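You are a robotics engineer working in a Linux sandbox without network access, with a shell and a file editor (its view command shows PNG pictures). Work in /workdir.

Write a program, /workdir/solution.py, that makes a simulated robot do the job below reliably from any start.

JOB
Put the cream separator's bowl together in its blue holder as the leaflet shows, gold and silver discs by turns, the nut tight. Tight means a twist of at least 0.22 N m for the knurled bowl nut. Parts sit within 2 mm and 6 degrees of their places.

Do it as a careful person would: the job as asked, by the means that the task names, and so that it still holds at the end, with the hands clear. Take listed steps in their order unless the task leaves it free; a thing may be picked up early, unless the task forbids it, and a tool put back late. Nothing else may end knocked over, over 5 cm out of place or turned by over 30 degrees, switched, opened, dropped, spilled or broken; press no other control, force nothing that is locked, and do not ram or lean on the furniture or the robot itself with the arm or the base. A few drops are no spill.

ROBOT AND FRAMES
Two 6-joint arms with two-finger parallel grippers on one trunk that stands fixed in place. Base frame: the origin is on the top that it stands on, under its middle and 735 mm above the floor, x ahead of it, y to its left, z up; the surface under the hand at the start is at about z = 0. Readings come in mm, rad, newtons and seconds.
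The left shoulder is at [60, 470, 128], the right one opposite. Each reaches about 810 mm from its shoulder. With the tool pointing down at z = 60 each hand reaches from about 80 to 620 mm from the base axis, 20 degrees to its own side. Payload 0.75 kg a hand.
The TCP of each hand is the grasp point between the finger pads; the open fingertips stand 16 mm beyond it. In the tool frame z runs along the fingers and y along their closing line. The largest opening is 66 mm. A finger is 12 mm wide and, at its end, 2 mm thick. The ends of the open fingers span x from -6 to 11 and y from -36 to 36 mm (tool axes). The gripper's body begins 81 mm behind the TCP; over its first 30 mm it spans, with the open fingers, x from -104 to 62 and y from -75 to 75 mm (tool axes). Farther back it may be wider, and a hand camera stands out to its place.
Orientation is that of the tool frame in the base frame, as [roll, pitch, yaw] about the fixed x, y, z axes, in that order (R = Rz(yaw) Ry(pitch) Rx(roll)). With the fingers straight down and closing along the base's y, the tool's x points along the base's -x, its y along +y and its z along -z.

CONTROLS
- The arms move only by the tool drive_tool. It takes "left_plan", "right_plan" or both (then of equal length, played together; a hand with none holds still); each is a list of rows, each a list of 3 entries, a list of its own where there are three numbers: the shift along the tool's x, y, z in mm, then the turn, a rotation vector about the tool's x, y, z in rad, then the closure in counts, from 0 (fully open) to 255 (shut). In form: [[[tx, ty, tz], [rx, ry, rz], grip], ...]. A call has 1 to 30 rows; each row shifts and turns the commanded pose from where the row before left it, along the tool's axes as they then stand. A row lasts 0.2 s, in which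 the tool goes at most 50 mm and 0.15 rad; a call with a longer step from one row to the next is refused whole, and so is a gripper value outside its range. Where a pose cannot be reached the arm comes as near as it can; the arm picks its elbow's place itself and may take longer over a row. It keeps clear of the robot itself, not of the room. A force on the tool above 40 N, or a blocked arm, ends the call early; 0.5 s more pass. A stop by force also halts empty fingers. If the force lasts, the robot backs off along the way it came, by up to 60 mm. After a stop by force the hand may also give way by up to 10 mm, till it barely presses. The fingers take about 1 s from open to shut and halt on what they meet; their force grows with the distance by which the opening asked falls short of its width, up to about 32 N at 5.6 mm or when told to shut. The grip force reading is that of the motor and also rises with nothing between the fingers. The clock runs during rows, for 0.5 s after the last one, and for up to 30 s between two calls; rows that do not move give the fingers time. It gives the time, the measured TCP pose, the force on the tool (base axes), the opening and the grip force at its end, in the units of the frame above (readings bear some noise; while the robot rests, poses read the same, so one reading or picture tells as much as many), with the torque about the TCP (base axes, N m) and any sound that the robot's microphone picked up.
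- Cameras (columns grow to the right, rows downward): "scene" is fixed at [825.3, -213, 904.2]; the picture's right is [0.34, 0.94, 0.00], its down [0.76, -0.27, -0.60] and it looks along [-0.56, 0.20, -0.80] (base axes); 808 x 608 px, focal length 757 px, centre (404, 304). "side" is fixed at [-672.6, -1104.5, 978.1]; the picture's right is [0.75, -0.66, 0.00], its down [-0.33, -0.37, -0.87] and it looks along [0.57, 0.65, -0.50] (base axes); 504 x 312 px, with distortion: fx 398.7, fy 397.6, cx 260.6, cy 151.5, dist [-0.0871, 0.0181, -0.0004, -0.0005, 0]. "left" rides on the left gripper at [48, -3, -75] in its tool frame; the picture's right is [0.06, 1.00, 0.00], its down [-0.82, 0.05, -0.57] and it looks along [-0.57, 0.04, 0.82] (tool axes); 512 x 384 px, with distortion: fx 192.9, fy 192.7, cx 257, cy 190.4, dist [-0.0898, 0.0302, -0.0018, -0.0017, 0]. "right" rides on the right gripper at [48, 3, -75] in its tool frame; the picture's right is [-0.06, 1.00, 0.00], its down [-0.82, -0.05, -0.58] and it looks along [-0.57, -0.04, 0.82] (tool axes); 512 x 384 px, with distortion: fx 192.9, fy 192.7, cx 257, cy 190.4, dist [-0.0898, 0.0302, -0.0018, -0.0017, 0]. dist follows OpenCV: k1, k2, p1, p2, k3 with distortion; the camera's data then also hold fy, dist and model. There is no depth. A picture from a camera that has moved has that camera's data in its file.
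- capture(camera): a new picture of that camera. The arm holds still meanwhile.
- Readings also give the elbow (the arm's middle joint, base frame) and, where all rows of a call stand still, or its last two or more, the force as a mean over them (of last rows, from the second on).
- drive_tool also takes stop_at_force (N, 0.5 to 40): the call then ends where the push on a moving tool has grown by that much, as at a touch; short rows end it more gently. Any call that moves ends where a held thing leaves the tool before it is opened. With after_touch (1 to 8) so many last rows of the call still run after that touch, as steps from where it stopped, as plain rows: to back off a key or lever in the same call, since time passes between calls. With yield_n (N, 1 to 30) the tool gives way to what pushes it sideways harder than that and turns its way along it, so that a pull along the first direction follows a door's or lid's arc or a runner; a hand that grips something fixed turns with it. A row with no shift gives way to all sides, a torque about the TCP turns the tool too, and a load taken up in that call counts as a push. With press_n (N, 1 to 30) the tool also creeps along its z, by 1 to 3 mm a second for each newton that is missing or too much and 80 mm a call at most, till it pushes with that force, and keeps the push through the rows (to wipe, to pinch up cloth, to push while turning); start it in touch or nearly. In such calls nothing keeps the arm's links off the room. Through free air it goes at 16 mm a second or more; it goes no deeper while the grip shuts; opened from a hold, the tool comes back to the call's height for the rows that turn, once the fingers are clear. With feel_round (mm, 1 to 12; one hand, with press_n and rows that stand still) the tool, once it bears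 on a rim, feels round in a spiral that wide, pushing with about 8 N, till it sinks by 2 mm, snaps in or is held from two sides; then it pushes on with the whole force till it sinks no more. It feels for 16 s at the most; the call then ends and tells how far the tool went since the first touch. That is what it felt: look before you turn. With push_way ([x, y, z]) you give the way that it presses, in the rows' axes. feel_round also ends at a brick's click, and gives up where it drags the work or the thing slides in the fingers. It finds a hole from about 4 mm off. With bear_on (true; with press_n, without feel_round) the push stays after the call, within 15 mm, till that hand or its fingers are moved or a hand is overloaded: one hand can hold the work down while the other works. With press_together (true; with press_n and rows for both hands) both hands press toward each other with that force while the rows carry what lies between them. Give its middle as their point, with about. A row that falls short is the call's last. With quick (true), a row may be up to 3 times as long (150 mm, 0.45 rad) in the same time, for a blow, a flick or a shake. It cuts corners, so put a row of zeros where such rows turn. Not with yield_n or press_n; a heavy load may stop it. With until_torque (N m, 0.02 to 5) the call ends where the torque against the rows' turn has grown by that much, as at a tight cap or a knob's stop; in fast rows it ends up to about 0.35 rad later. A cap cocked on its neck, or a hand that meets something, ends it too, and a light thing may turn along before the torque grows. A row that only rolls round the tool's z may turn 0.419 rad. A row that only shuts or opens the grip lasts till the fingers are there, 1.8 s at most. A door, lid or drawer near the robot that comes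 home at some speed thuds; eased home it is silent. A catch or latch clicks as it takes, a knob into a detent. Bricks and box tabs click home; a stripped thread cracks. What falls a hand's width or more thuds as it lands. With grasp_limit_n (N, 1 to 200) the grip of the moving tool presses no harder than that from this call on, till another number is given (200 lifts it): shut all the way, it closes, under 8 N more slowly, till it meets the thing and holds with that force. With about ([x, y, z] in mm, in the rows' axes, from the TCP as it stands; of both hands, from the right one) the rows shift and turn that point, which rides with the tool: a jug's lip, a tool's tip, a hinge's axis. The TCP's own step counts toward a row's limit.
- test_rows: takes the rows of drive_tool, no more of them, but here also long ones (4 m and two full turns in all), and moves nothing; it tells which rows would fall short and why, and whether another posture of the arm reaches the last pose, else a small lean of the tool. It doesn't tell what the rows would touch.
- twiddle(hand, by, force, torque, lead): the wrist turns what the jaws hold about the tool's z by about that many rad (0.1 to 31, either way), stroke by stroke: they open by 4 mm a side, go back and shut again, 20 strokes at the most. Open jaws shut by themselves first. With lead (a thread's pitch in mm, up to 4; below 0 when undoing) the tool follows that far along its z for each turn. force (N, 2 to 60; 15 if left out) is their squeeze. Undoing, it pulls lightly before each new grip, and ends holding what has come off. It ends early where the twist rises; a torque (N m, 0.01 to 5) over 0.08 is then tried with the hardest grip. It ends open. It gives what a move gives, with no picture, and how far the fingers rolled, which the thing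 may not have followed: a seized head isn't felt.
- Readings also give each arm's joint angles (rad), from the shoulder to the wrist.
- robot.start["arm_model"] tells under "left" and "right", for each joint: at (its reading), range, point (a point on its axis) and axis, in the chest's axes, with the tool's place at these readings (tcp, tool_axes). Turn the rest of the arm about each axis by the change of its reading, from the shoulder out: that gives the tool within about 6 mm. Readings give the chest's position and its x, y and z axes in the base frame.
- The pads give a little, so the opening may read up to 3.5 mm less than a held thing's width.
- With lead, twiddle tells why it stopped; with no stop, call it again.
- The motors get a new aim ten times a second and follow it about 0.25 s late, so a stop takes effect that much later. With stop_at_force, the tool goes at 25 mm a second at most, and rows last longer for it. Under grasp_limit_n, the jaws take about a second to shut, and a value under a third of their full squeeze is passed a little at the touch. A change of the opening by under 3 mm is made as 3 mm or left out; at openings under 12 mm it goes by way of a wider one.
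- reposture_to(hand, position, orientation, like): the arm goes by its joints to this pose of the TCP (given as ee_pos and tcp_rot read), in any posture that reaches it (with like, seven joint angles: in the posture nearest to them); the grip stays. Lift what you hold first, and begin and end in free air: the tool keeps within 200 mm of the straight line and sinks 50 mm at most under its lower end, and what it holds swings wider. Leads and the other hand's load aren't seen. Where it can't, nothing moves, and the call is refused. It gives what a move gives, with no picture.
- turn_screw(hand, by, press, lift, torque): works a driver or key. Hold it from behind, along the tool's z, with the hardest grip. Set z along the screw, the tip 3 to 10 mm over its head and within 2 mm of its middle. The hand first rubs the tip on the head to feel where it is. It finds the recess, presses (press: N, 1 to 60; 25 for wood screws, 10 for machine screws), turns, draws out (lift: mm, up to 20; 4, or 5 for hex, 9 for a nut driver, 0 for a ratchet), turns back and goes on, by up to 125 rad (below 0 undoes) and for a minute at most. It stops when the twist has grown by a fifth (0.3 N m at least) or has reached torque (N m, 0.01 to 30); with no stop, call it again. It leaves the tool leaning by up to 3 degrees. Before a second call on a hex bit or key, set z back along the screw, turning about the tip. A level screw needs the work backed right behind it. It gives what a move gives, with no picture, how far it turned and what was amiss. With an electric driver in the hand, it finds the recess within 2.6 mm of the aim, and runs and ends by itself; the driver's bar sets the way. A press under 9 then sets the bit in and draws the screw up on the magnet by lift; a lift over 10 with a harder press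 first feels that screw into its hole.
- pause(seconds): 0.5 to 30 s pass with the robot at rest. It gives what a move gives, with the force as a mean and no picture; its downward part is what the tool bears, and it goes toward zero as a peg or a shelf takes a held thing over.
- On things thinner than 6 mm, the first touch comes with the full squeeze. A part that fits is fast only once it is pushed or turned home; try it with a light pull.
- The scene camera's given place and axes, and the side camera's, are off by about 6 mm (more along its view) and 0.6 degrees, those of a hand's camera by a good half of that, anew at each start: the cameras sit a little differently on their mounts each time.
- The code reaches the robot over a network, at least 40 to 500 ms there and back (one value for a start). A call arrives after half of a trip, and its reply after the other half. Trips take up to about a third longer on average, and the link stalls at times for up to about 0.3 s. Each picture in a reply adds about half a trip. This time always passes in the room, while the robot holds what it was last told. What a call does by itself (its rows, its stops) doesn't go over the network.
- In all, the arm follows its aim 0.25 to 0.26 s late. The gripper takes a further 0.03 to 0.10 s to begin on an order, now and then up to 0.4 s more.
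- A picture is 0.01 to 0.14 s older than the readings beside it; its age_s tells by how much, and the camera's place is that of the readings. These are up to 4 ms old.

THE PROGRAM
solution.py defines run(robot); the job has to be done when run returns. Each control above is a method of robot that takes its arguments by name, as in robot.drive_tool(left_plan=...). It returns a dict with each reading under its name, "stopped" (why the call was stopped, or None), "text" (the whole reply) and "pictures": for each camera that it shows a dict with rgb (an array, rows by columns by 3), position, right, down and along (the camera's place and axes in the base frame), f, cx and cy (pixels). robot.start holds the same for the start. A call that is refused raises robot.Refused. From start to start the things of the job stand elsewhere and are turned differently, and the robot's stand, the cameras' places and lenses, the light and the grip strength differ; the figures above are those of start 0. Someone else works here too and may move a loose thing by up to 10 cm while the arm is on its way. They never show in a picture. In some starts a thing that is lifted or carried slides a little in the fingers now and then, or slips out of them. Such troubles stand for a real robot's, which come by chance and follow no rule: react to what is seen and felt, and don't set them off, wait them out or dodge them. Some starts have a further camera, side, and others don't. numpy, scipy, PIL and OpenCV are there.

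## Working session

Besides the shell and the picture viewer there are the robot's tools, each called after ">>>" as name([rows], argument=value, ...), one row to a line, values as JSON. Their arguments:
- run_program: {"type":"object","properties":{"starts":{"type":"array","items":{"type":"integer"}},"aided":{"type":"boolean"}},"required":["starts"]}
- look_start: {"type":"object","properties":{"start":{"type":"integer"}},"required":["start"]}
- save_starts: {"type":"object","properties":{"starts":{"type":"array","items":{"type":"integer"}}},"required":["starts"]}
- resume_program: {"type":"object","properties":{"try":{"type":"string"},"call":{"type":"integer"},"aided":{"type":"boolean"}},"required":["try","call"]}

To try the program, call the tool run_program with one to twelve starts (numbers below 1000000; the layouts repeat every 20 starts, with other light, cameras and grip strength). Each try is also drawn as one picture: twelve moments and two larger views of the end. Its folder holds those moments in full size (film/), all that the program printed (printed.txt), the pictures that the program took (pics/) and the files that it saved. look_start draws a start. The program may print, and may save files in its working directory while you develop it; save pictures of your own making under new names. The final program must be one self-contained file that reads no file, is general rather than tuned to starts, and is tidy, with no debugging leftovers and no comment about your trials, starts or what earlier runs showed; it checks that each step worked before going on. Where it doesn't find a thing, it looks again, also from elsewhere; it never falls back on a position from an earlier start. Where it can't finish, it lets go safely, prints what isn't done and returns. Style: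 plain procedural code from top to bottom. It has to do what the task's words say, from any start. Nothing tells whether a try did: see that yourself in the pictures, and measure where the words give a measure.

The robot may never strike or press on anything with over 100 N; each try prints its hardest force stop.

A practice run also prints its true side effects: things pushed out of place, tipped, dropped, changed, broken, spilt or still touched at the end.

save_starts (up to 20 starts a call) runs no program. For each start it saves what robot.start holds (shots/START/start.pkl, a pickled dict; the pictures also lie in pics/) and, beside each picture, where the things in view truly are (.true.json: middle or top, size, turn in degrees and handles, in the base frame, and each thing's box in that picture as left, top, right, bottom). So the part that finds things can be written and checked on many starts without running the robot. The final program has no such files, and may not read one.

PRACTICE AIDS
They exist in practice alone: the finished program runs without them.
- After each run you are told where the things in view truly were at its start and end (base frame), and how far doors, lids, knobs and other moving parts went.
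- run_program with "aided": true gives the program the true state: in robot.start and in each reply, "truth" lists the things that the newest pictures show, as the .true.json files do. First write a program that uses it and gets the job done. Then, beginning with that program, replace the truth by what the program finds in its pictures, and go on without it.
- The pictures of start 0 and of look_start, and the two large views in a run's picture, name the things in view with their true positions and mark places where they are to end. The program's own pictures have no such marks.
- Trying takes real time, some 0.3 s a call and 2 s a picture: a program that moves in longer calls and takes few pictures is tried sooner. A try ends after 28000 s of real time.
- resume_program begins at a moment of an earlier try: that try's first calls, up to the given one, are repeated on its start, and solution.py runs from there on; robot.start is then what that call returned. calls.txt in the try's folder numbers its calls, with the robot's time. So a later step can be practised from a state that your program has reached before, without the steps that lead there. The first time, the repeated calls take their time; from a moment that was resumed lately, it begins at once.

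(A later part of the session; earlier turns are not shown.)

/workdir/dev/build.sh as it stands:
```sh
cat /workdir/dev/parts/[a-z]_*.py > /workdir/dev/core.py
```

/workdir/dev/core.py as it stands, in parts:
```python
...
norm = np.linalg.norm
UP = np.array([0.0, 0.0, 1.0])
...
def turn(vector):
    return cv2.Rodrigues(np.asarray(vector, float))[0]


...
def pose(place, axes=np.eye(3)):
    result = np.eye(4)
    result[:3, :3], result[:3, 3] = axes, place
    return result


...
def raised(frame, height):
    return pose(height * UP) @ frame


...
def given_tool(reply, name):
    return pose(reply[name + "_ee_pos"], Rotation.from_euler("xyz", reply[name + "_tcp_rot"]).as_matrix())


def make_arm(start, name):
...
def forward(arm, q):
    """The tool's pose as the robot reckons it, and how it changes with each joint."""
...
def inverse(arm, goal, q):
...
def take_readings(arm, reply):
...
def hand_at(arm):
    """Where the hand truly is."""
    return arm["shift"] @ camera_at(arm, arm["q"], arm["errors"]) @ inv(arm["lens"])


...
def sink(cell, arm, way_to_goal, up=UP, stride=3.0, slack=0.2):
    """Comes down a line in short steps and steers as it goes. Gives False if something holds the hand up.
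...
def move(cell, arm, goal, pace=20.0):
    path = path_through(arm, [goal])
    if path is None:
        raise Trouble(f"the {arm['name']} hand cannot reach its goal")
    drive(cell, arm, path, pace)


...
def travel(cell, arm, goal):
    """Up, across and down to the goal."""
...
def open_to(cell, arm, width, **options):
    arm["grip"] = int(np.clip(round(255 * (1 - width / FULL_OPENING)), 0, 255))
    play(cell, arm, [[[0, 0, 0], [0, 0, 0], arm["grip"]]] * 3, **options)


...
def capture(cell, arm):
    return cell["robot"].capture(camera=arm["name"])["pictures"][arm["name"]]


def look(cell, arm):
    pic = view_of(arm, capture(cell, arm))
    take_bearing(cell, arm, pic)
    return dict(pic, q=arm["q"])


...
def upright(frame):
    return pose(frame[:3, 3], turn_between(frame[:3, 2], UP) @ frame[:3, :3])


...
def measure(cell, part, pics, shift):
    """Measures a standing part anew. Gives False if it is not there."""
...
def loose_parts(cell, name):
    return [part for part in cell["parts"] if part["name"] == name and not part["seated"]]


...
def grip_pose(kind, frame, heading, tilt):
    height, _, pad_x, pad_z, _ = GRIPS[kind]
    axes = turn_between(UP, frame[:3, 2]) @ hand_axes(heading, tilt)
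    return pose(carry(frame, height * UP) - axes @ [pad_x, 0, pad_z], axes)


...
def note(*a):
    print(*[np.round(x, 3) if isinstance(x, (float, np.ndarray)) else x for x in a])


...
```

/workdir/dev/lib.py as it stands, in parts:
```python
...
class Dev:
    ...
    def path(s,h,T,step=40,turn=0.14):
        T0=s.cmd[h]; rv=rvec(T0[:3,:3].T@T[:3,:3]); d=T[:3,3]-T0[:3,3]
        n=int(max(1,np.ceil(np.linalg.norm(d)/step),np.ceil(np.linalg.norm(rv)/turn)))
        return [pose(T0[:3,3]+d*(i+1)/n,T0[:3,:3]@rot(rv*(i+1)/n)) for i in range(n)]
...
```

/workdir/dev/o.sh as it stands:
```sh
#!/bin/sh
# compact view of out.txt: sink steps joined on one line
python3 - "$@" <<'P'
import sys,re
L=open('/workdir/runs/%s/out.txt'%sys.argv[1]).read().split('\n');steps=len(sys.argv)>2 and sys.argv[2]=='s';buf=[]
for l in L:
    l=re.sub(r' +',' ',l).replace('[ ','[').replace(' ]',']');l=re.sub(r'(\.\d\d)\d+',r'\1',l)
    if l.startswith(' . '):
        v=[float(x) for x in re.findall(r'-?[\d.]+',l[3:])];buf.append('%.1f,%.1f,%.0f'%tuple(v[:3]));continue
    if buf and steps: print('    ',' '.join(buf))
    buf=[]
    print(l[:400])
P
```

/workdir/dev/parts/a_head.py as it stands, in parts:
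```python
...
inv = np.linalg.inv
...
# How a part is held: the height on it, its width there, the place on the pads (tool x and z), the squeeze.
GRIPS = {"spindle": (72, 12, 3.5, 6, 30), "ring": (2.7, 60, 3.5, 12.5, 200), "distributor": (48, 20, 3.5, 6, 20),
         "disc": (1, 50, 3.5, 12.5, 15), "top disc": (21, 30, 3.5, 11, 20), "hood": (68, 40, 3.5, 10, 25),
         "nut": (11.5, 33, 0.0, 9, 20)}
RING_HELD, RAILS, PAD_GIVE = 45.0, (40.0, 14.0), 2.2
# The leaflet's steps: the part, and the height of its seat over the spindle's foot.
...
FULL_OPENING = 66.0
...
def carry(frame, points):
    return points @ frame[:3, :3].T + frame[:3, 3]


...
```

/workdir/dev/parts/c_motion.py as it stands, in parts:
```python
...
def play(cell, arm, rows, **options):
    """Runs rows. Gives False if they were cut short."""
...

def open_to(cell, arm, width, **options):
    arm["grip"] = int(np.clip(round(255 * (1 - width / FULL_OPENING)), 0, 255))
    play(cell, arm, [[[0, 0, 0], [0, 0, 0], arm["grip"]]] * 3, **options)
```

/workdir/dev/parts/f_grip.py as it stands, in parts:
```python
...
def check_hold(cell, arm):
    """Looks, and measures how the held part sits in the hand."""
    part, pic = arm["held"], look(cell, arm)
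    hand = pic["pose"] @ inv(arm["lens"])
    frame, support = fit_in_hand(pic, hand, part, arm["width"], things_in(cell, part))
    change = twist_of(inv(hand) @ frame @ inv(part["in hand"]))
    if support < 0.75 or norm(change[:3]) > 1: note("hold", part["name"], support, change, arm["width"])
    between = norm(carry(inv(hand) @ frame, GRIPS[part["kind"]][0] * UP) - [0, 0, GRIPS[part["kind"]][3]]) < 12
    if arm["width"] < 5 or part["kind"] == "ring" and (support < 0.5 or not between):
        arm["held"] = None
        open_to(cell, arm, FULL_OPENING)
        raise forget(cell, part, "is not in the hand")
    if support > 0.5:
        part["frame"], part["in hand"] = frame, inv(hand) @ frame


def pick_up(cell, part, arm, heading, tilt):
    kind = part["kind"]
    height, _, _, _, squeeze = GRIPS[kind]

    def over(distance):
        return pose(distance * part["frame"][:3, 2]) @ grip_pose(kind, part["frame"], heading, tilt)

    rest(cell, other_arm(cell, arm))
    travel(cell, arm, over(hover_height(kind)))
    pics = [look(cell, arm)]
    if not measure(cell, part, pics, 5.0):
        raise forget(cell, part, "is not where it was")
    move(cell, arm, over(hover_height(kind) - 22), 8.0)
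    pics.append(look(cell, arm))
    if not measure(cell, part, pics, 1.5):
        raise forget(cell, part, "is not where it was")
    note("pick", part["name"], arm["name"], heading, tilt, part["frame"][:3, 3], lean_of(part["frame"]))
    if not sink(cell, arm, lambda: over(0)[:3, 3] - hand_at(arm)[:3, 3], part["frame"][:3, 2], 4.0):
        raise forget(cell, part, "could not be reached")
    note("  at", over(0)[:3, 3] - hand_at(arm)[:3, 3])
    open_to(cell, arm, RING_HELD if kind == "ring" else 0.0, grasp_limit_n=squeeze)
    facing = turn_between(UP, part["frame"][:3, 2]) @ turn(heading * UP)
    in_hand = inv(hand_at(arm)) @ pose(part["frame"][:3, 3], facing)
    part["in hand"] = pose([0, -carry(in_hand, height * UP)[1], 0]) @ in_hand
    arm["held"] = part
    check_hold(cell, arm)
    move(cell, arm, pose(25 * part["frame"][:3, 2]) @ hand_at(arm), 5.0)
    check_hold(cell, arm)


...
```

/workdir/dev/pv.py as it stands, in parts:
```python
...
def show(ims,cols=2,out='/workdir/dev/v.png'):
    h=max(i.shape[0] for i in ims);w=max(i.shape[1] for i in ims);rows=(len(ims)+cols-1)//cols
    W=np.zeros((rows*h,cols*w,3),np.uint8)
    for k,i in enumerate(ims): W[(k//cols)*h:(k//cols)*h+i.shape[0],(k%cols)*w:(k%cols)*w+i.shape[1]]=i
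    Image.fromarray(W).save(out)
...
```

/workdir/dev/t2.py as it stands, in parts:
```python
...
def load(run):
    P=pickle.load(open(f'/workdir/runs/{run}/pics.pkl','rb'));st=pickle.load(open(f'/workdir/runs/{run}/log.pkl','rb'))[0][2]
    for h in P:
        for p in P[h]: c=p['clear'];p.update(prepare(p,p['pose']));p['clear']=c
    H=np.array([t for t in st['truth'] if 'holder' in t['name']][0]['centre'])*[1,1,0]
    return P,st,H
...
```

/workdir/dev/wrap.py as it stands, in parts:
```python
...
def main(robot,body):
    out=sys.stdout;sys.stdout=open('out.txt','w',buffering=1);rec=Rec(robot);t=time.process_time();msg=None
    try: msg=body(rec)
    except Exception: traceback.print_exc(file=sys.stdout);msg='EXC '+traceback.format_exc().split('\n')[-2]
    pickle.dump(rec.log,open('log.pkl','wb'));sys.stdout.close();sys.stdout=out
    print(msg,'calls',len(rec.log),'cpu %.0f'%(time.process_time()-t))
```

>>> run_program(starts=[0], aided=true)

```text
start 0: the program ran to its end; ended at 349 s after 221 calls; force stops 0; side effects: none; picture: runs/013_start0/film.png
truly, at the start (base frame, mm): bowl spindle middle [464.0, -147.0, 64.0], turned 66.0 degrees; sealing ring middle [415.0, -260.0, 22.0], turned -90.0 degrees; milk distributor middle [353.0, -391.0, 39.0], turned -34.0 degrees; pipped disc middle [340.0, 270.0, 32.0], turned -90.0 degrees; plain disc middle [250.0, 185.0, 32.0], turned -90.0 degrees; pipped disc middle [250.0, 355.0, 32.0], turned -90.0 degrees; plain disc middle [340.0, 185.0, 32.0], turned -90.0 degrees; pipped disc middle [430.0, 270.0, 32.0], turned -90.0 degrees; plain disc middle [340.0, 355.0, 32.0], turned -90.0 degrees; pipped disc middle [430.0, 185.0, 32.0], turned -90.0 degrees; plain disc middle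 [250.0, 270.0, 32.0], turned -90.0 degrees; necked top disc middle [430.0, 355.0, 39.0], turned -90.0 degrees; bowl hood middle [261.0, -390.0, 46.0], turned 38.0 degrees; knurled bowl nut middle [285.0, -295.0, 18.0], turned -90.0 degrees; separator bowl holder middle [335.0, 15.0, 24.0], turned -90.0 degrees; separator parts board middle [345.0, 15.0, 20.0], turned -90.0 degrees
truly, at the end (base frame, mm): bowl spindle middle [335.0, 15.0, 83.0], turned 90.0 degrees; sealing ring middle [403.0, -270.0, 20.0], turned -80.0 degrees; milk distributor middle [353.0, -391.0, 39.0], turned -34.0 degrees; pipped disc middle [340.0, 270.0, 32.0], turned -90.0 degrees; plain disc middle [250.0, 185.0, 32.0], turned -90.0 degrees; pipped disc middle [250.0, 355.0, 32.0], turned -90.0 degrees; plain disc middle [340.0, 185.0, 32.0], turned -90.0 degrees; pipped disc middle [430.0, 270.0, 32.0], turned -90.0 degrees; plain disc middle [340.0, 355.0, 32.0], turned -90.0 degrees; pipped disc middle [430.0, 185.0, 32.0], turned -90.0 degrees; plain disc middle [250.0, 270.0, 32.0], turned -90.0 degrees; necked top disc middle [430.0, 355.0, 39.0], turned -90.0 degrees; bowl hood middle [261.0, -390.0, 46.0], turned 38.0 degrees; knurled bowl nut middle [285.0, -295.0, 18.0], turned -90.0 degrees; separator bowl holder middle [335.0, 15.0, 24.0], turned -90.0 degrees; separator parts board middle [345.0, 15.0, 20.0], turned -90.0 degrees
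EXC core.Trouble: the ring could not be set on calls 222 cpu 73
```

```bash
cd /workdir; dev/o.sh 013_start0 | head -130
```

```text
[('spindle', [129.0, -162.0, 9.0], 0.75), ('hood', [-74.0, -406.0, 9.0], 0.74)] 14
===== 0 spindle # 42
pick spindle right 0.68 0.24 [129.2 -161.91 8.76] 0.0
 at [0.09 -0.38 2.01]
foot 0.46 0.85
foot 0.46 0.96
 down 20 True [1.34 0.52 1.35] 0.01
 down 12 True [0.96 0.45 -0.64] 0.01
 down 3 True [-0.56 -1.08 0.09] 0.01
 down -6.0 False [-1.06 -1.36 -5.53] 0.00
seated True [0.41 0.61 -0.22] 0.0
 TRUE #93 bowspi(0,0) 28-137 t0
===== 1 ring # 93
pick ring right 0.34 0.08 [79.93 -275.06 18.71] 0.02
 at [-1.84 -0.85 -0.57]
hold ring 0.84 [-0.17 -0.68 3.68 -0.03 -0.07 0.] 45.5
hold ring 0.44 [2.04 2. 0.44 0.04 0.43 -0.03] 44.7
Trying again: the ring is not in the hand.
pick ring right 0.33 0.08 [78.23 -276.4 19.12] 0.0
 at [-0.06 0.47 0.52]
hold ring 0.80 [0.01 -0.72 3.33 -0.03 -0.08 0.01] 45.1
hold ring 0.36 [0.24 0.07 5.43 0.03 0.38 0.02] 44.7
Trying again: the ring is not in the hand.
pick ring right 0.33 0.08 [76.92 -278.71 18.8] 0.0
 at [0.66 0.77 0.02]
hold ring 0.75 [-0.23 -0.69 2.52 -0.02 -0.07 0.02] 45.1
hold ring 0.43 [4.78 1.7 -0.02 0.04 0.42 0.01] 44.7
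Trying again: the ring is not in the hand.
pick ring right 0.33 0.08 [74.11 -279.58 19.11] 0.0
 at [-0.82 -0.15 -0.54]
hold ring 0.79 [1.12 -0.89 2.63 -0.03 -0.07 0.03] 45.0
hold ring 0.38 [22.83 2.31 18.93 0.09 -1.07 0.02] 44.7
Trying again: the ring is not in the hand.
pick ring right 0.33 0.08 [69.69 -281.69 18.96] 0.0
 at [-0.56 -0.2 0.79]
hold ring 0.78 [-0.26 -0.44 1.72 -0.01 -0.04 0.01] 45.2
hold ring 0.40 [3.24 0.48 17.52 0.03 0.07 0.05] 44.7
Trying again: the ring is not in the hand.
pick ring right 0.33 0.08 [68.94 -282.23 19.11] 0.0
 at [-0.57 1.71 0.1]
hold ring 0.82 [-0.31 -0.23 2.24 -0. -0.04 -0.01] 45.5
hold ring 0.52 [20.6 1.72 23.29 0.11 -1.06 0.] 44.7
Trying again: the ring is not in the hand.
Traceback (most recent call last):
 File "/workdir/dev/wrap.py", line 26, in main
 try: msg=body(rec)
 ~~~~^^^^^
 File "solution.py", line 11, in body
 add_part(cell,name,seat)
 ~~~~~~~~^^^^^^^^^^^^^^^^
 File "/workdir/dev/core.py", line 1312, in add_part
 raise Trouble(f"the {name} could not be set on")
core.Trouble: the ring could not be set on
```

```bash
cd /workdir; python3 - <<'E'
import sys,glob; sys.path.insert(0,'dev')
from pv import *
L=pickle.load(open('runs/013_start0/log.pkl','rb'))
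for i,(m,k,r) in enumerate(L):
    if 100<i<110 or i>216:
        t=[(t['centre'],t['yaw'],t['tilt'],t['foot_top_z'],t['size']) for t in r.get('truth') or [] if t['name']=='sealing ring']
        print(i,m[:5],r.get('right_ee_pos'),r.get('right_width'),r.get('right_finger_force'),r.get('right_ft_force'),t)
F=sorted(glob.glob('runs/013_start0/pics/*right.png'))
print([f[-13:-10] for f in F[-62:-44]])
n=[f for f in F if int(f[-13:-10])>118][:4]
ims=[cv2.resize(np.array(Image.open(k).convert('RGB'))[60:280,150:370],None,fx=2,fy=2,interpolation=cv2.INTER_CUBIC) for k in n+F[-2:]]
show(ims,3)
E
```

```text
101 drive [418.6, -256.1, 37.4] 66.0 0.0 [-2.4, -1.1, 2.2] [([415.0, -260.0, 22.0], -90.0, 0, [19.0, 24.0], [60.0, 60.0, 5.0])]
102 drive [419.0, -255.8, 35.5] 66.0 0.2 [1.2, 1.3, 2.9] [([415.0, -260.0, 22.0], -90.0, 0, [19.0, 24.0], [60.0, 60.0, 5.0])]
103 drive [418.9, -256.0, 35.2] 66.0 0.0 [0.8, 1.3, 2.5] [([415.0, -260.0, 22.0], -90.0, 0, [19.0, 24.0], [60.0, 60.0, 5.0])]
104 drive [418.0, -256.6, 33.8] 45.5 1.6 [1.0, 1.4, 2.5] [([415.0, -260.0, 22.0], -90.0, 0, [19.0, 24.0], [60.0, 60.0, 5.0])]
105 captu None None None None [([415.0, -260.0, 22.0], -90.0, 0, [19.0, 24.0], [60.0, 60.0, 5.0])]
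106 drive [414.8, -258.4, 56.1] 44.7 0.1 [-1.0, -0.1, -4.5] [([413.0, -261.0, 22.0], -90.0, 0, [19.0, 24.0], [60.0, 60.0, 5.0])]
107 captu None None None None [([413.0, -261.0, 22.0], -90.0, 0, [19.0, 24.0], [60.0, 60.0, 5.0])]
108 drive [416.2, -258.2, 58.5] 65.7 0.0 [1.9, 1.3, -2.1] [([413.0, -261.0, 22.0], -90.0, 0, [19.0, 24.0], [60.0, 60.0, 5.0])]
109 drive [336.8, -304.5, 202.7] 65.7 0.1 [6.2, 5.1, 2.4] [([413.0, -261.0, 22.0], -90.0, 0, [19.0, 24.0], [60.0, 60.0, 5.0])]
217 drive [406.3, -261.2, 34.4] 45.5 2.3 [1.1, 5.1, 1.6] [([403.0, -265.0, 22.0], -81.0, 0, [19.0, 24.0], [60.0, 60.0, 5.0])]
218 captu None None None None [([403.0, -265.0, 22.0], -81.0, 0, [19.0, 24.0], [60.0, 60.0, 5.0])]
219 drive [405.2, -265.8, 54.6] 44.7 0.1 [-0.3, 0.0, -4.5] [([403.0, -270.0, 20.0], -80.0, 16, [5.0, 34.0], [60.0, 60.0, 5.0])]
220 captu None None None None [([403.0, -270.0, 20.0], -80.0, 16, [5.0, 34.0], [60.0, 60.0, 5.0])]
221 drive [405.8, -266.3, 55.7] 65.7 0.0 [-1.1, -0.4, -4.6] [([403.0, -270.0, 20.0], -80.0, 16, [5.0, 34.0], [60.0, 60.0, 5.0])]
['037', '039', '042', '044', '046', '049', '051', '054', '056', '073', '076', '078', '084', '092', '094', '096', '109', '112']
```

View /workdir/dev/v.png

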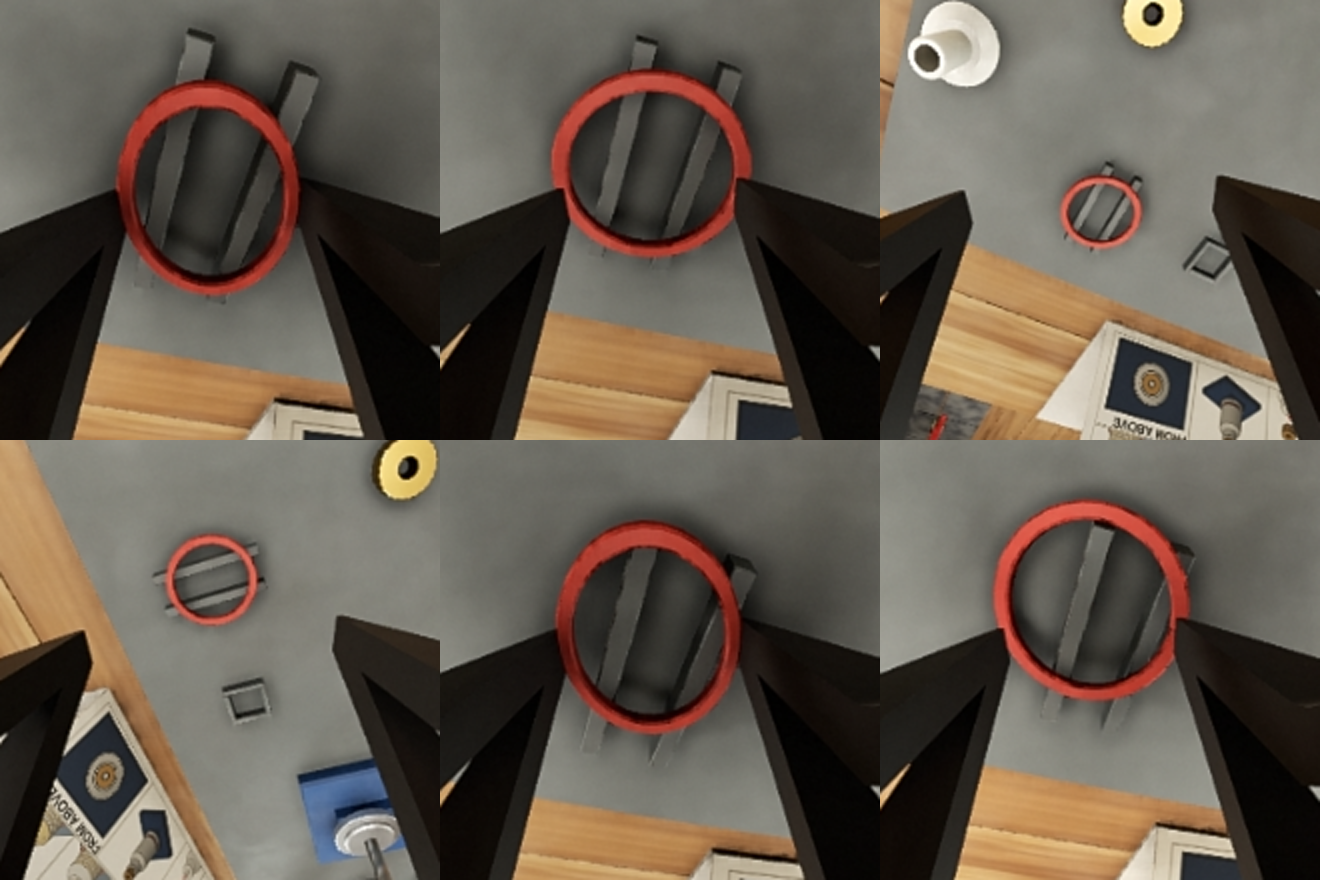

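```bash
cd /workdir; cp solution.py dev/full.py; cat > solution.py <<'E'
import sys; sys.path.insert(0,'/workdir/dev')
import wrap,pickle
from core import *
def body(robot):
    cell,n=pickle.load(open('/workdir/runs/013_start0/cell1.pkl','rb'));cell['robot']=robot
    arm=cell['arms'][1];part=loose_parts(cell,'ring')[0]
    def T(tag):
        r=robot.log[-1][2];t=[(t['centre'],t['tilt']) for t in r['truth'] if t['name']=='sealing ring'];print(tag,r['right_ee_pos'],r['right_width'],r['right_finger_force'],t)
    for deep,width,limit in [(6,45,200),(6,52,200),(6,38,200),(1,38,200),(1,0,8)]:
        def over(d): return raised(grip_pose('ring',upright(part['frame']),0.1,0.0),d)
        travel(cell,arm,over(45));P=[look(cell,arm)];measure(cell,part,P,5.);move(cell,arm,over(23),8.);P.append(look(cell,arm));measure(cell,part,P,1.5)
        sink(cell,arm,lambda:over(-deep)[:3,3]-hand_at(arm)[:3,3],UP,4.);print('==',deep,width,limit,over(-deep)[:3,3]-hand_at(arm)[:3,3])
        open_to(cell,arm,width,grasp_limit_n=limit);T('shut');capture(cell,arm)
        h=hand_at(arm)
        for k in range(3): move(cell,arm,raised(h,6*(k+1)),3.);T('up')
        for k in range(2): robot.pause(seconds=3);T('wait')
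        capture(cell,arm)
        sink(cell,arm,lambda:h[:3,3]+[0,0,1]-hand_at(arm)[:3,3],UP,4.)
        open_to(cell,arm,66);T('open')
    return 'ok'
def run(robot): wrap.main(robot,body)
E
sed -n 92,97p runs/013_start0/calls.txt | cut -c1-100
```

```text
92 160.6 s drive_tool
93 160.7 s capture
94 164.6 s drive_tool
95 164.7 s capture
96 166.9 s drive_tool
97 167.0 s capture
```

>>> resume_program(try="013_start0", call=93, aided=true)

```text
start 0: the program ran to its end; ended at 354 s after 120 calls; force stops 0; side effects: none; picture: runs/014_start0/film.png
truly, at the start (base frame, mm): bowl spindle middle [464.0, -147.0, 64.0], turned 66.0 degrees; sealing ring middle [415.0, -260.0, 22.0], turned -90.0 degrees; milk distributor middle [353.0, -391.0, 39.0], turned -34.0 degrees; pipped disc middle [340.0, 270.0, 32.0], turned -90.0 degrees; plain disc middle [250.0, 185.0, 32.0], turned -90.0 degrees; pipped disc middle [250.0, 355.0, 32.0], turned -90.0 degrees; plain disc middle [340.0, 185.0, 32.0], turned -90.0 degrees; pipped disc middle [430.0, 270.0, 32.0], turned -90.0 degrees; plain disc middle [340.0, 355.0, 32.0], turned -90.0 degrees; pipped disc middle [430.0, 185.0, 32.0], turned -90.0 degrees; plain disc middle [250.0, 270.0, 32.0], turned -90.0 degrees; necked top disc middle [430.0, 355.0, 39.0], turned -90.0 degrees; bowl hood middle [261.0, -390.0, 46.0], turned 38.0 degrees; knurled bowl nut middle [285.0, -295.0, 18.0], turned -90.0 degrees; separator bowl holder middle [335.0, 15.0, 24.0], turned -90.0 degrees; separator parts board middle [345.0, 15.0, 20.0], turned -90.0 degrees
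truly, at the end (base frame, mm): bowl spindle middle [335.0, 15.0, 83.0], turned 90.0 degrees; sealing ring middle [422.0, -258.0, 22.0], turned -96.0 degrees; milk distributor middle [353.0, -391.0, 39.0], turned -34.0 degrees; pipped disc middle [340.0, 270.0, 32.0], turned -90.0 degrees; plain disc middle [250.0, 185.0, 32.0], turned -90.0 degrees; pipped disc middle [250.0, 355.0, 32.0], turned -90.0 degrees; plain disc middle [340.0, 185.0, 32.0], turned -90.0 degrees; pipped disc middle [430.0, 270.0, 32.0], turned -90.0 degrees; plain disc middle [340.0, 355.0, 32.0], turned -90.0 degrees; pipped disc middle [430.0, 185.0, 32.0], turned -90.0 degrees; plain disc middle [250.0, 270.0, 32.0], turned -90.0 degrees; necked top disc middle [430.0, 355.0, 39.0], turned -90.0 degrees; bowl hood middle [261.0, -390.0, 46.0], turned 38.0 degrees; separator bowl holder middle [335.0, 15.0, 24.0], turned -90.0 degrees; separator parts board middle [345.0, 15.0, 20.0], turned -90.0 degrees; separator bowl leaflet middle [620.0, 15.0, 133.0], turned -90.0 degrees
ok calls 121 cpu 2
```

```bash
cd /workdir; ls runs | tail -1; dev/o.sh $(ls runs | tail -1) | head -60
```

```text
014_start0
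== 6 45 200 [-0.2 -0.44 -0.04]
shut [419.5, -258.4, 26.8] 45.2 0.7 [([415.0, -261.0, 22.0], 0)]
up [418.2, -259.2, 34.1] 45.2 0.1 [([414.0, -262.0, 22.0], 0)]
up [419.4, -257.3, 40.8] 45.0 0.1 [([415.0, -261.0, 22.0], 0)]
up [419.6, -257.8, 45.5] 45.0 0.0 [([415.0, -261.0, 22.0], 0)]
wait [420.7, -257.3, 46.9] 45.0 0.1 [([415.0, -261.0, 22.0], 0)]
wait [421.0, -257.8, 47.8] 45.0 0.1 [([415.0, -261.0, 22.0], 0)]
open [422.8, -255.8, 43.8] 66.0 0.1 [([415.0, -261.0, 22.0], 0)]
== 6 52 200 [0.67 0.28 0.74]
shut [419.2, -258.2, 26.9] 52.3 0.7 [([415.0, -261.0, 22.0], 0)]
up [417.4, -259.8, 30.3] 52.1 0.8 [([413.0, -263.0, 22.0], 0)]
up [419.5, -257.2, 37.6] 52.3 1.1 [([415.0, -260.0, 22.0], 0)]
up [420.6, -257.6, 47.6] 52.0 0.0 [([416.0, -260.0, 22.0], 0)]
wait [420.4, -258.0, 47.9] 52.0 0.0 [([416.0, -260.0, 22.0], 0)]
wait [420.2, -258.3, 48.2] 52.0 0.0 [([416.0, -260.0, 22.0], 0)]
open [418.5, -257.5, 37.3] 66.0 0.0 [([416.0, -260.0, 22.0], 0)]
== 6 38 200 [-1.39 -0.65 -0.57]
shut [420.7, -258.8, 27.8] 38.7 1.3 [([416.0, -262.0, 22.0], 0)]
up [421.4, -258.1, 32.7] 37.3 1.9 [([416.0, -261.0, 22.0], 0)]
up [422.1, -258.0, 40.7] 36.7 0.1 [([417.0, -261.0, 22.0], 0)]
up [421.2, -258.9, 48.3] 36.7 0.1 [([417.0, -261.0, 22.0], 0)]
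wait [421.8, -258.5, 49.3] 36.7 0.0 [([417.0, -261.0, 22.0], 0)]
wait [422.4, -258.3, 50.3] 36.7 0.0 [([417.0, -261.0, 22.0], 0)]
open [422.0, -258.2, 42.3] 65.7 0.0 [([417.0, -261.0, 22.0], 0)]
== 1 38 200 [0.58 0.75 -0.19]
shut [420.2, -259.8, 32.4] 38.4 2.1 [([417.0, -263.0, 22.0], 0)]
up [421.7, -258.8, 40.5] 37.7 0.0 [([419.0, -263.0, 22.0], 0)]
up [424.2, -258.8, 47.1] 37.7 0.1 [([419.0, -263.0, 22.0], 0)]
up [420.3, -259.9, 50.8] 37.7 0.2 [([419.0, -263.0, 22.0], 0)]
wait [419.8, -259.9, 50.9] 37.7 0.0 [([419.0, -263.0, 22.0], 0)]
wait [419.4, -259.9, 51.2] 37.7 0.0 [([419.0, -263.0, 22.0], 0)]
open [420.4, -259.4, 40.5] 65.7 0.0 [([419.0, -263.0, 22.0], 0)]
== 1 0 8 [-0.49 -0.26 0.2]
shut [419.8, -257.2, 30.9] 31.2 9.5 [([417.0, -260.0, 22.0], 0)]
up [420.4, -256.9, 36.6] 28.2 6.3 [([417.0, -260.0, 22.0], 0)]
up [421.4, -257.4, 45.1] 28.2 5.9 [([419.0, -260.0, 31.0], 1)]
up [419.7, -258.5, 50.3] 28.2 6.2 [([417.0, -261.0, 36.0], 0)]
wait [420.5, -258.2, 51.2] 28.2 5.7 [([418.0, -261.0, 37.0], 0)]
wait [421.0, -257.9, 52.3] 28.2 5.8 [([418.0, -261.0, 38.0], 1)]
open [424.3, -255.3, 52.3] 66.0 0.0 [([422.0, -258.0, 22.0], 0)]
```

```bash
cd /workdir; cat > dev/an3.py <<'E'
import sys,pickle; sys.path.insert(0,'/workdir/dev')
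from core import *
np.set_printoptions(precision=2,suppress=True,linewidth=200)
def trace(run,name):
    L=pickle.load(open(f'/workdir/runs/{run}/log.pkl','rb'))
    arm=make_arm(L[0][2],name);cmd=forward(arm,arm['q'])[0];qa=arm['q'].copy();out=[]
    for i,(m,k,r) in enumerate(L):
        if m=='drive_tool' and name+'_plan' in k:
            q0=arm['q'].copy();qa0=qa.copy();rot=0
            for t,w,g in k[name+'_plan']:
                cmd=cmd@pose(t,turn(w));rot+=norm(w);q=inverse(arm,cmd,qa);qa=qa if q is None else q
            take_readings(arm,r);J=forward(arm,arm['q'])[1]
            tau=-(J[:3].T@np.array(r[name+'_ft_force'])/1000+J[3:].T@np.array(r[name+'_moment']))
            out.append(dict(i=i,rot=rot,da=qa-qa0,dq=arm['q']-q0,lag=qa-arm['q'],q=arm['q'].copy(),tau=tau,w=r[name+'_width'],mean=name+'_mean force' in r))
    return out
if __name__=='__main__':
  for run,name in [('013_start0','right'),('006_start6','right'),('006_start7','left'),('006_start6','left')]:
    O=[o for o in trace(run,name) if o['w']>40]
    lag=np.array([o['lag'] for o in O])*1000;tau=np.array([o['tau'] for o in O]);q=np.array([o['q'] for o in O])
    print(run,name,len(O))
    for j in range(6):
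        A=np.c_[tau[:,j],np.ones(len(O)),np.sin(q[:,1]),np.sin(q[:,1]+q[:,2]),np.sin(q[:,1]+q[:,2]+q[:,4])]
        c=np.linalg.lstsq(A,lag[:,j],rcond=None)[0];print(j,c,'sd lag %.1f res %.1f tau sd %.2f mean %.2f'%(lag[:,j].std(),(A@c-lag[:,j]).std(),tau[:,j].std(),tau[:,j].mean()))
E
python3 dev/an3.py
```

```text
013_start0 right 111
0 [ 10.99 -27.57   6.49  26.19   0.01] sd lag 5.7 res 3.9 tau sd 0.31 mean -0.02
1 [  5.12 -15.12  10.67  14.35 -19.09] sd lag 9.1 res 7.2 tau sd 1.11 mean 0.45
2 [  4.29  18.15  17.95 -23.38  -2.29] sd lag 9.5 res 5.2 tau sd 1.71 mean 0.44
3 [  1.32 -38.36  -3.49  34.19  10.78] sd lag 4.5 res 3.7 tau sd 0.18 mean -0.02
4 [ -0.95 -14.14 -15.12  18.9   -5.32] sd lag 5.5 res 4.6 tau sd 0.93 mean 0.06
5 [ 52.07  14.04   4.75 -16.33  -3.6 ] sd lag 6.1 res 4.2 tau sd 0.08 mean -0.01
006_start6 right 27
0 [  6.18 -23.85 -14.23  29.76  -2.53] sd lag 6.1 res 3.9 tau sd 0.38 mean 0.06
1 [  0.57 -54.81  -8.83  57.68   1.64] sd lag 11.3 res 11.0 tau sd 0.87 mean -0.18
2 [  2.91  51.37   7.28 -58.24  -5.24] sd lag 9.1 res 6.0 tau sd 2.31 mean 0.36
3 [ 10.4   86.32  11.07 -93.11   9.99] sd lag 6.6 res 3.7 tau sd 0.18 mean -0.00
4 [ -1.08  17.83  -7.83 -13.54  -2.81] sd lag 5.2 res 4.3 tau sd 1.61 mean 0.32
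5 [ 31.22 -65.94 -12.99  75.52  -9.29] sd lag 5.9 res 3.7 tau sd 0.06 mean -0.00
006_start7 left 26
0 [   4.54 -214.88   -4.96  223.55  -11.99] sd lag 6.3 res 3.8 tau sd 0.51 mean -0.03
1 [  -5.6    98.16  -10.33 -102.12   -4.98] sd lag 12.6 res 9.9 tau sd 1.26 mean -0.34
2 [  1.91  28.62  17.74 -40.28  16.18] sd lag 11.6 res 7.2 tau sd 2.96 mean -0.04
3 [  11.99  181.19    7.27 -189.05   18.01] sd lag 7.3 res 4.0 tau sd 0.15 mean -0.02
4 [ -0.13  45.49 -11.11 -40.27 -16.44] sd lag 7.4 res 4.9 tau sd 2.47 mean 0.03
5 [  55.67 -152.46   -6.69  162.93  -11.84] sd lag 6.5 res 3.3 tau sd 0.07 mean 0.00
006_start6 left 26
0 [  7.83  68.12  -1.53 -65.98  -8.08] sd lag 3.7 res 2.7 tau sd 0.27 mean -0.03
1 [  1.51 -68.39  -7.9   70.82 -18.7 ] sd lag 11.9 res 10.7 tau sd 1.08 mean -0.44
2 [  3.58  65.46  12.32 -68.65   0.19] sd lag 10.6 res 5.1 tau sd 2.57 mean -0.23
3 [ 6.74  1.34  1.94 -3.3  27.09] sd lag 5.7 res 2.5 tau sd 0.13 mean 0.01
4 [  -0.96  117.64   -5.84 -117.    -16.4 ] sd lag 5.8 res 4.5 tau sd 1.59 mean -0.06
5 [ 49.99 -24.86  -6.26  25.48  -5.52] sd lag 5.6 res 4.1 tau sd 0.06 mean 0.01
```

```bash
cd /workdir; python3 - <<'E'
p='dev/parts/f_grip.py';s=open(p).read()
a=s.index('    between = norm(');b=s.index('        arm["held"] = None\n        open_to')
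s=s[:a]+'''    if arm["width"] < 5:
'''+s[b:]
s=s.replace('RING_HELD if kind == "ring" else 0.0','0.0')
s=s.replace('''    arm["held"] = part
    check_hold(cell, arm)
''','''    arm["held"] = part
''')
open(p,'w').write(s)
p='dev/parts/a_head.py';s=open(p).read()
s=s.replace("RING_HELD, RAILS, PAD_GIVE = 45.0, ","RAILS, PAD_GIVE = ")
s=s.replace('"ring": (2.7, 60, 3.5, 12.5, 200)','"ring": (2.7, 60, 3.5, 12.0, 8)')
open(p,'w').write(s)
p='dev/parts/c_motion.py';s=open(p).read()
a=s.index('def open_to')
s=s[:a]+'''def open_to(cell, arm, width, **options):
    """Moves the fingers. The joints are slackened first, or the fingers' shake would let them slip on."""
    q, lag = arm["q"], arm["lag"]
    step = carry(inv(forward(arm, q + lag)[0]), forward(arm, q + lag * [0.3, 0.3, 0.3, 1, 1, 1])[0][:3, 3])
    step = forward(arm, q + lag)[0][:3, :3].T @ forward(arm, q)[1][:3, :3] @ (-0.7 * lag[:3])
    rows = [[(step / 2).tolist(), [0, 0, 0], arm["grip"]]] * 2 + [[[0, 0, 0], [0, 0, 0], arm["grip"]]]
    arm["grip"] = int(np.clip(round(255 * (1 - width / FULL_OPENING)), 0, 255))
    play(cell, arm, rows + [[[0, 0, 0], [0, 0, 0], arm["grip"]]] * 3, **options)
    arm["lag"] = np.clip(0.3 * lag + q - arm["q"], -arm["play"], arm["play"])
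    note("  shake", forward(arm, arm["q"])[0][:3, 3] - forward(arm, q)[0][:3, 3], step, lag * 1000, arm["width"])
'''
s=s.replace('''    step = carry(inv(forward(arm, q + lag)[0]), forward(arm, q + lag * [0.3, 0.3, 0.3, 1, 1, 1])[0][:3, 3])
    step = forward(arm, q + lag)[0][:3, :3].T @ forward(arm, q)[1][:3, :3] @ (-0.7 * lag[:3])
''','''    step = 0.7 * carry(inv(forward(arm, q + lag)[0]), forward(arm, q)[0][:3, 3])
''')
open(p,'w').write(s)
E
sh dev/build.sh; cp dev/full.py solution.py
```

```text
(no output)
```

>>> run_program(starts=[0], aided=true)

```text
start 0: the program ran to its end; ended at 243 s after 134 calls; force stops 2, the hardest at 40 N; side effects: none; picture: runs/015_start0/film.png
truly, at the start (base frame, mm): bowl spindle middle [464.0, -147.0, 64.0], turned 66.0 degrees; sealing ring middle [415.0, -260.0, 22.0], turned -90.0 degrees; milk distributor middle [353.0, -391.0, 39.0], turned -34.0 degrees; pipped disc middle [340.0, 270.0, 32.0], turned -90.0 degrees; plain disc middle [250.0, 185.0, 32.0], turned -90.0 degrees; pipped disc middle [250.0, 355.0, 32.0], turned -90.0 degrees; plain disc middle [340.0, 185.0, 32.0], turned -90.0 degrees; pipped disc middle [430.0, 270.0, 32.0], turned -90.0 degrees; plain disc middle [340.0, 355.0, 32.0], turned -90.0 degrees; pipped disc middle [430.0, 185.0, 32.0], turned -90.0 degrees; plain disc middle [250.0, 270.0, 32.0], turned -90.0 degrees; necked top disc middle [430.0, 355.0, 39.0], turned -90.0 degrees; bowl hood middle [261.0, -390.0, 46.0], turned 38.0 degrees; knurled bowl nut middle [285.0, -295.0, 18.0], turned -90.0 degrees; separator bowl holder middle [335.0, 15.0, 24.0], turned -90.0 degrees; separator parts board middle [345.0, 15.0, 20.0], turned -90.0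 degrees
truly, at the end (base frame, mm): bowl spindle middle [349.0, -88.0, 39.0], turned -28.0 degrees; sealing ring middle [418.0, -260.0, 22.0], turned -82.0 degrees; milk distributor middle [353.0, -391.0, 39.0], turned -34.0 degrees; pipped disc middle [340.0, 270.0, 32.0], turned -90.0 degrees; plain disc middle [250.0, 185.0, 32.0], turned -90.0 degrees; pipped disc middle [250.0, 355.0, 32.0], turned -90.0 degrees; plain disc middle [340.0, 185.0, 32.0], turned -90.0 degrees; pipped disc middle [430.0, 270.0, 32.0], turned -90.0 degrees; plain disc middle [340.0, 355.0, 32.0], turned -90.0 degrees; pipped disc middle [430.0, 185.0, 32.0], turned -90.0 degrees; plain disc middle [250.0, 270.0, 32.0], turned -90.0 degrees; necked top disc middle [430.0, 355.0, 39.0], turned -90.0 degrees; bowl hood middle [261.0, -390.0, 46.0], turned 38.0 degrees; knurled bowl nut middle [285.0, -295.0, 18.0], turned -90.0 degrees; separator bowl holder middle [335.0, 15.0, 24.0], turned -90.0 degrees; separator parts board middle [345.0, 15.0, 20.0], turned -90.0 degrees
EXC core.Trouble: the ring could not be set on calls 135 cpu 57
```

```bash
cd /workdir; dev/o.sh 015_start0 | head -150
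```

```text
[('hood', [-74.0, -406.0, 9.0], 0.71)] 14
===== 0 spindle # 42
pick spindle right 0.68 0.24 [129.24 -161.81 8.6] 0.0
 at [0.59 -0.14 -0.12]
 shake [-0.5 -1.1 -3.9] [-0.62 -0.85 -0.1] [3.4 2.45 -4.11 -2.89 9.47 8.05] 11.3
foot 0.47 0.84
foot 0.47 0.89
 down 20 True [-0.12 0.41 1.08] 0.01
 down 12 True [-0.74 0.79 0.82] 0.01
 down 3 True [0.19 -0.66 0.82] 0.01
 down -6.0 False [-0.69 -1.12 -5.61] 0.00
 shake [-1.28 -1.42 -2.4] [-3.14 -1.89 -9.19] [3.93 16.68 15.16 2.42 -15.25 5.11] 66.0
seated True [-0.4 -0.07 -0.25] 0.0
 TRUE #92 bowspi(0,0) 28-137 t0
===== 1 ring # 92
pick ring right 0.34 0.08 [79.81 -275.04 18.87] 0.0
 at [0.23 -1.01 0.98]
 shake [-0.9 -1.1 -1.1] [-2.95 0.66 -3.26] [0.92 5.6 10.15 -2.18 -1.64 3.34] 36.0
#104 STOPPED stopped in row 9 (right hand): the held thing left the tool; the commanded pose is now the measured one
Trying again: the right hand was stopped.
#105 STOPPED stopped in row 21 (right hand): the force on the tool passed its limit at 40 N (the readings are from after the stop); the commanded pose is now the measured one
Trying again: the right hand was stopped.
#106 STOPPED stopped in row 7 (right hand): the force on the tool passed its limit at 40 N (the readings are from after the stop); the commanded pose is now the measured one
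Trying again: the right hand was stopped.
hold ring 0.59 [-0.35 0.39 17.24 -0.04 -0.19 0.03] 0.0
 shake [26.21 -13.3 0.85] [-1.18 2.08 -5.43] [-4.8 10. 7. -1.5 -2. -0.63] 64.7
Trying again: the ring is not in the hand.
pick ring right 0.33 0.08 [80.58 -272.79 18.91] 0.0
 at [-2.52 -1.97 0.01]
 shake [-0.4 -4. -2.89] [-2.6 2.15 -1.61] [-5.44 -2.71 14.05 1.15 -3.45 -10.15] 36.0
#131 STOPPED stopped in row 9 (right hand): the held thing left the tool; the commanded pose is now the measured one
Trying again: the right hand was stopped.
hold ring 0.45 [0.41 -0.61 -1.73 0.1 0.79 -0.01] 0.0
 shake [0.3 -0.02 -4.81] [-0.37 0.07 2.45] [-0.47 -10. 7. 1.5 -2. -2.09] 65.7
Trying again: the ring is not in the hand.
Traceback (most recent call last):
 File "/workdir/dev/wrap.py", line 26, in main
 try: msg=body(rec)
 ~~~~^^^^^
 File "solution.py", line 11, in body
 add_part(cell,name,seat)
 ~~~~~~~~^^^^^^^^^^^^^^^^
 File "/workdir/dev/core.py", line 1316, in add_part
 raise Trouble(f"the {name} could not be set on")
core.Trouble: the ring could not be set on
```

```bash
cd /workdir; python3 - <<'E'
import sys,glob; sys.path.insert(0,'dev')
from pv import *
L=pickle.load(open('runs/015_start0/log.pkl','rb'))
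for i,(m,k,r) in enumerate(L):
    if 101<i<110:
        t=[(t['centre'],t['tilt']) for t in r.get('truth') or [] if t['name'] in('sealing ring','bowl spindle')]
        print(i,m[:5],len(k.get('right_plan',[])),r.get('right_ee_pos'),r.get('right_tcp_rot'),r.get('right_width'),r.get('right_ft_force'),t)
        if i in(105,106):
            T=given_tool(L[i-1][2],'right');P=[]
            for t,w,g in k['right_plan']: T=T@pose(t,turn(w));P.append(T[:3,3].round().astype(int).tolist())
            print(P[::2])
print(L[105][2]['text'][:300])
E
```

```text
102 drive 3 [417.4, -255.7, 33.3] [3.141, 0.099, -2.852] 66.0 [2.6, 1.3, 2.1] [([335.0, 15.0, 83.0], 0), ([415.0, -260.0, 22.0], 0)]
103 drive 6 [416.5, -256.8, 32.2] [-3.138, 0.091, -2.857] 36.0 [-3.4, -2.9, 0.1] [([335.0, 15.0, 83.0], 0), ([415.0, -260.0, 22.0], 0)]
104 drive 10 [416.8, -255.3, 54.4] [-3.138, 0.085, -2.857] 13.4 [2.0, 0.4, 0.0] [([335.0, 15.0, 83.0], 0), ([416.0, -258.0, 22.0], 0)]
105 drive 21 [335.6, 24.9, 154.8] [-3.127, 0.173, -2.131] 0.0 [-3.4, -6.8, -0.2] [([335.0, 20.0, 85.0], 6), ([416.0, -258.0, 22.0], 0)]
[[418, -254, 63], [418, -254, 107], [417, -255, 161], [407, -220, 166], [391, -169, 165], [375, -118, 165], [360, -67, 164], [344, -16, 164], [331, 20, 151], [331, 20, 106], [331, 20, 98]]
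106 drive 7 [332.3, 25.3, 154.4] [3.138, 0.168, -2.133] 0.0 [-2.6, -3.6, -1.5] [([335.0, 15.0, 83.0], 0), ([416.0, -258.0, 22.0], 0)]
[[336, 26, 163], [335, 18, 145], [335, 18, 105], [335, 18, 97]]
107 drive 7 [335.4, 24.0, 153.5] [-3.135, 0.173, -2.136] 0.0 [-2.6, -3.6, 36.5] [([336.0, 17.0, 83.0], 2), ([416.0, -258.0, 22.0], 0)]
108 captu 0 None None None None [([336.0, 17.0, 83.0], 2), ([416.0, -258.0, 22.0], 0)]
109 drive 6 [361.4, 10.7, 154.4] [-3.121, 0.176, -2.182] 64.7 [-2.1, -15.4, 26.0] [([335.0, 17.0, 83.0], 2), ([416.0, -258.0, 22.0], 0)]
time_s: 186.2
left_ee_pos: [282.1, 406.8, 218.4]
left_tcp_rot: [-3.094, -0.035, 2.895]
left_ft_force: [-0.4, 0.0, -0.7]
left_moment: [-0.01, -0.02, -0.03]
left_width: 66.0
left_finger_force: 0.0
left_joint angles: [0.237, -0.4, 0.0, 2.004, 0.047, 1.574, -0.009]
left_elbow: [0.1, 485.0, 428.0]
right_
```

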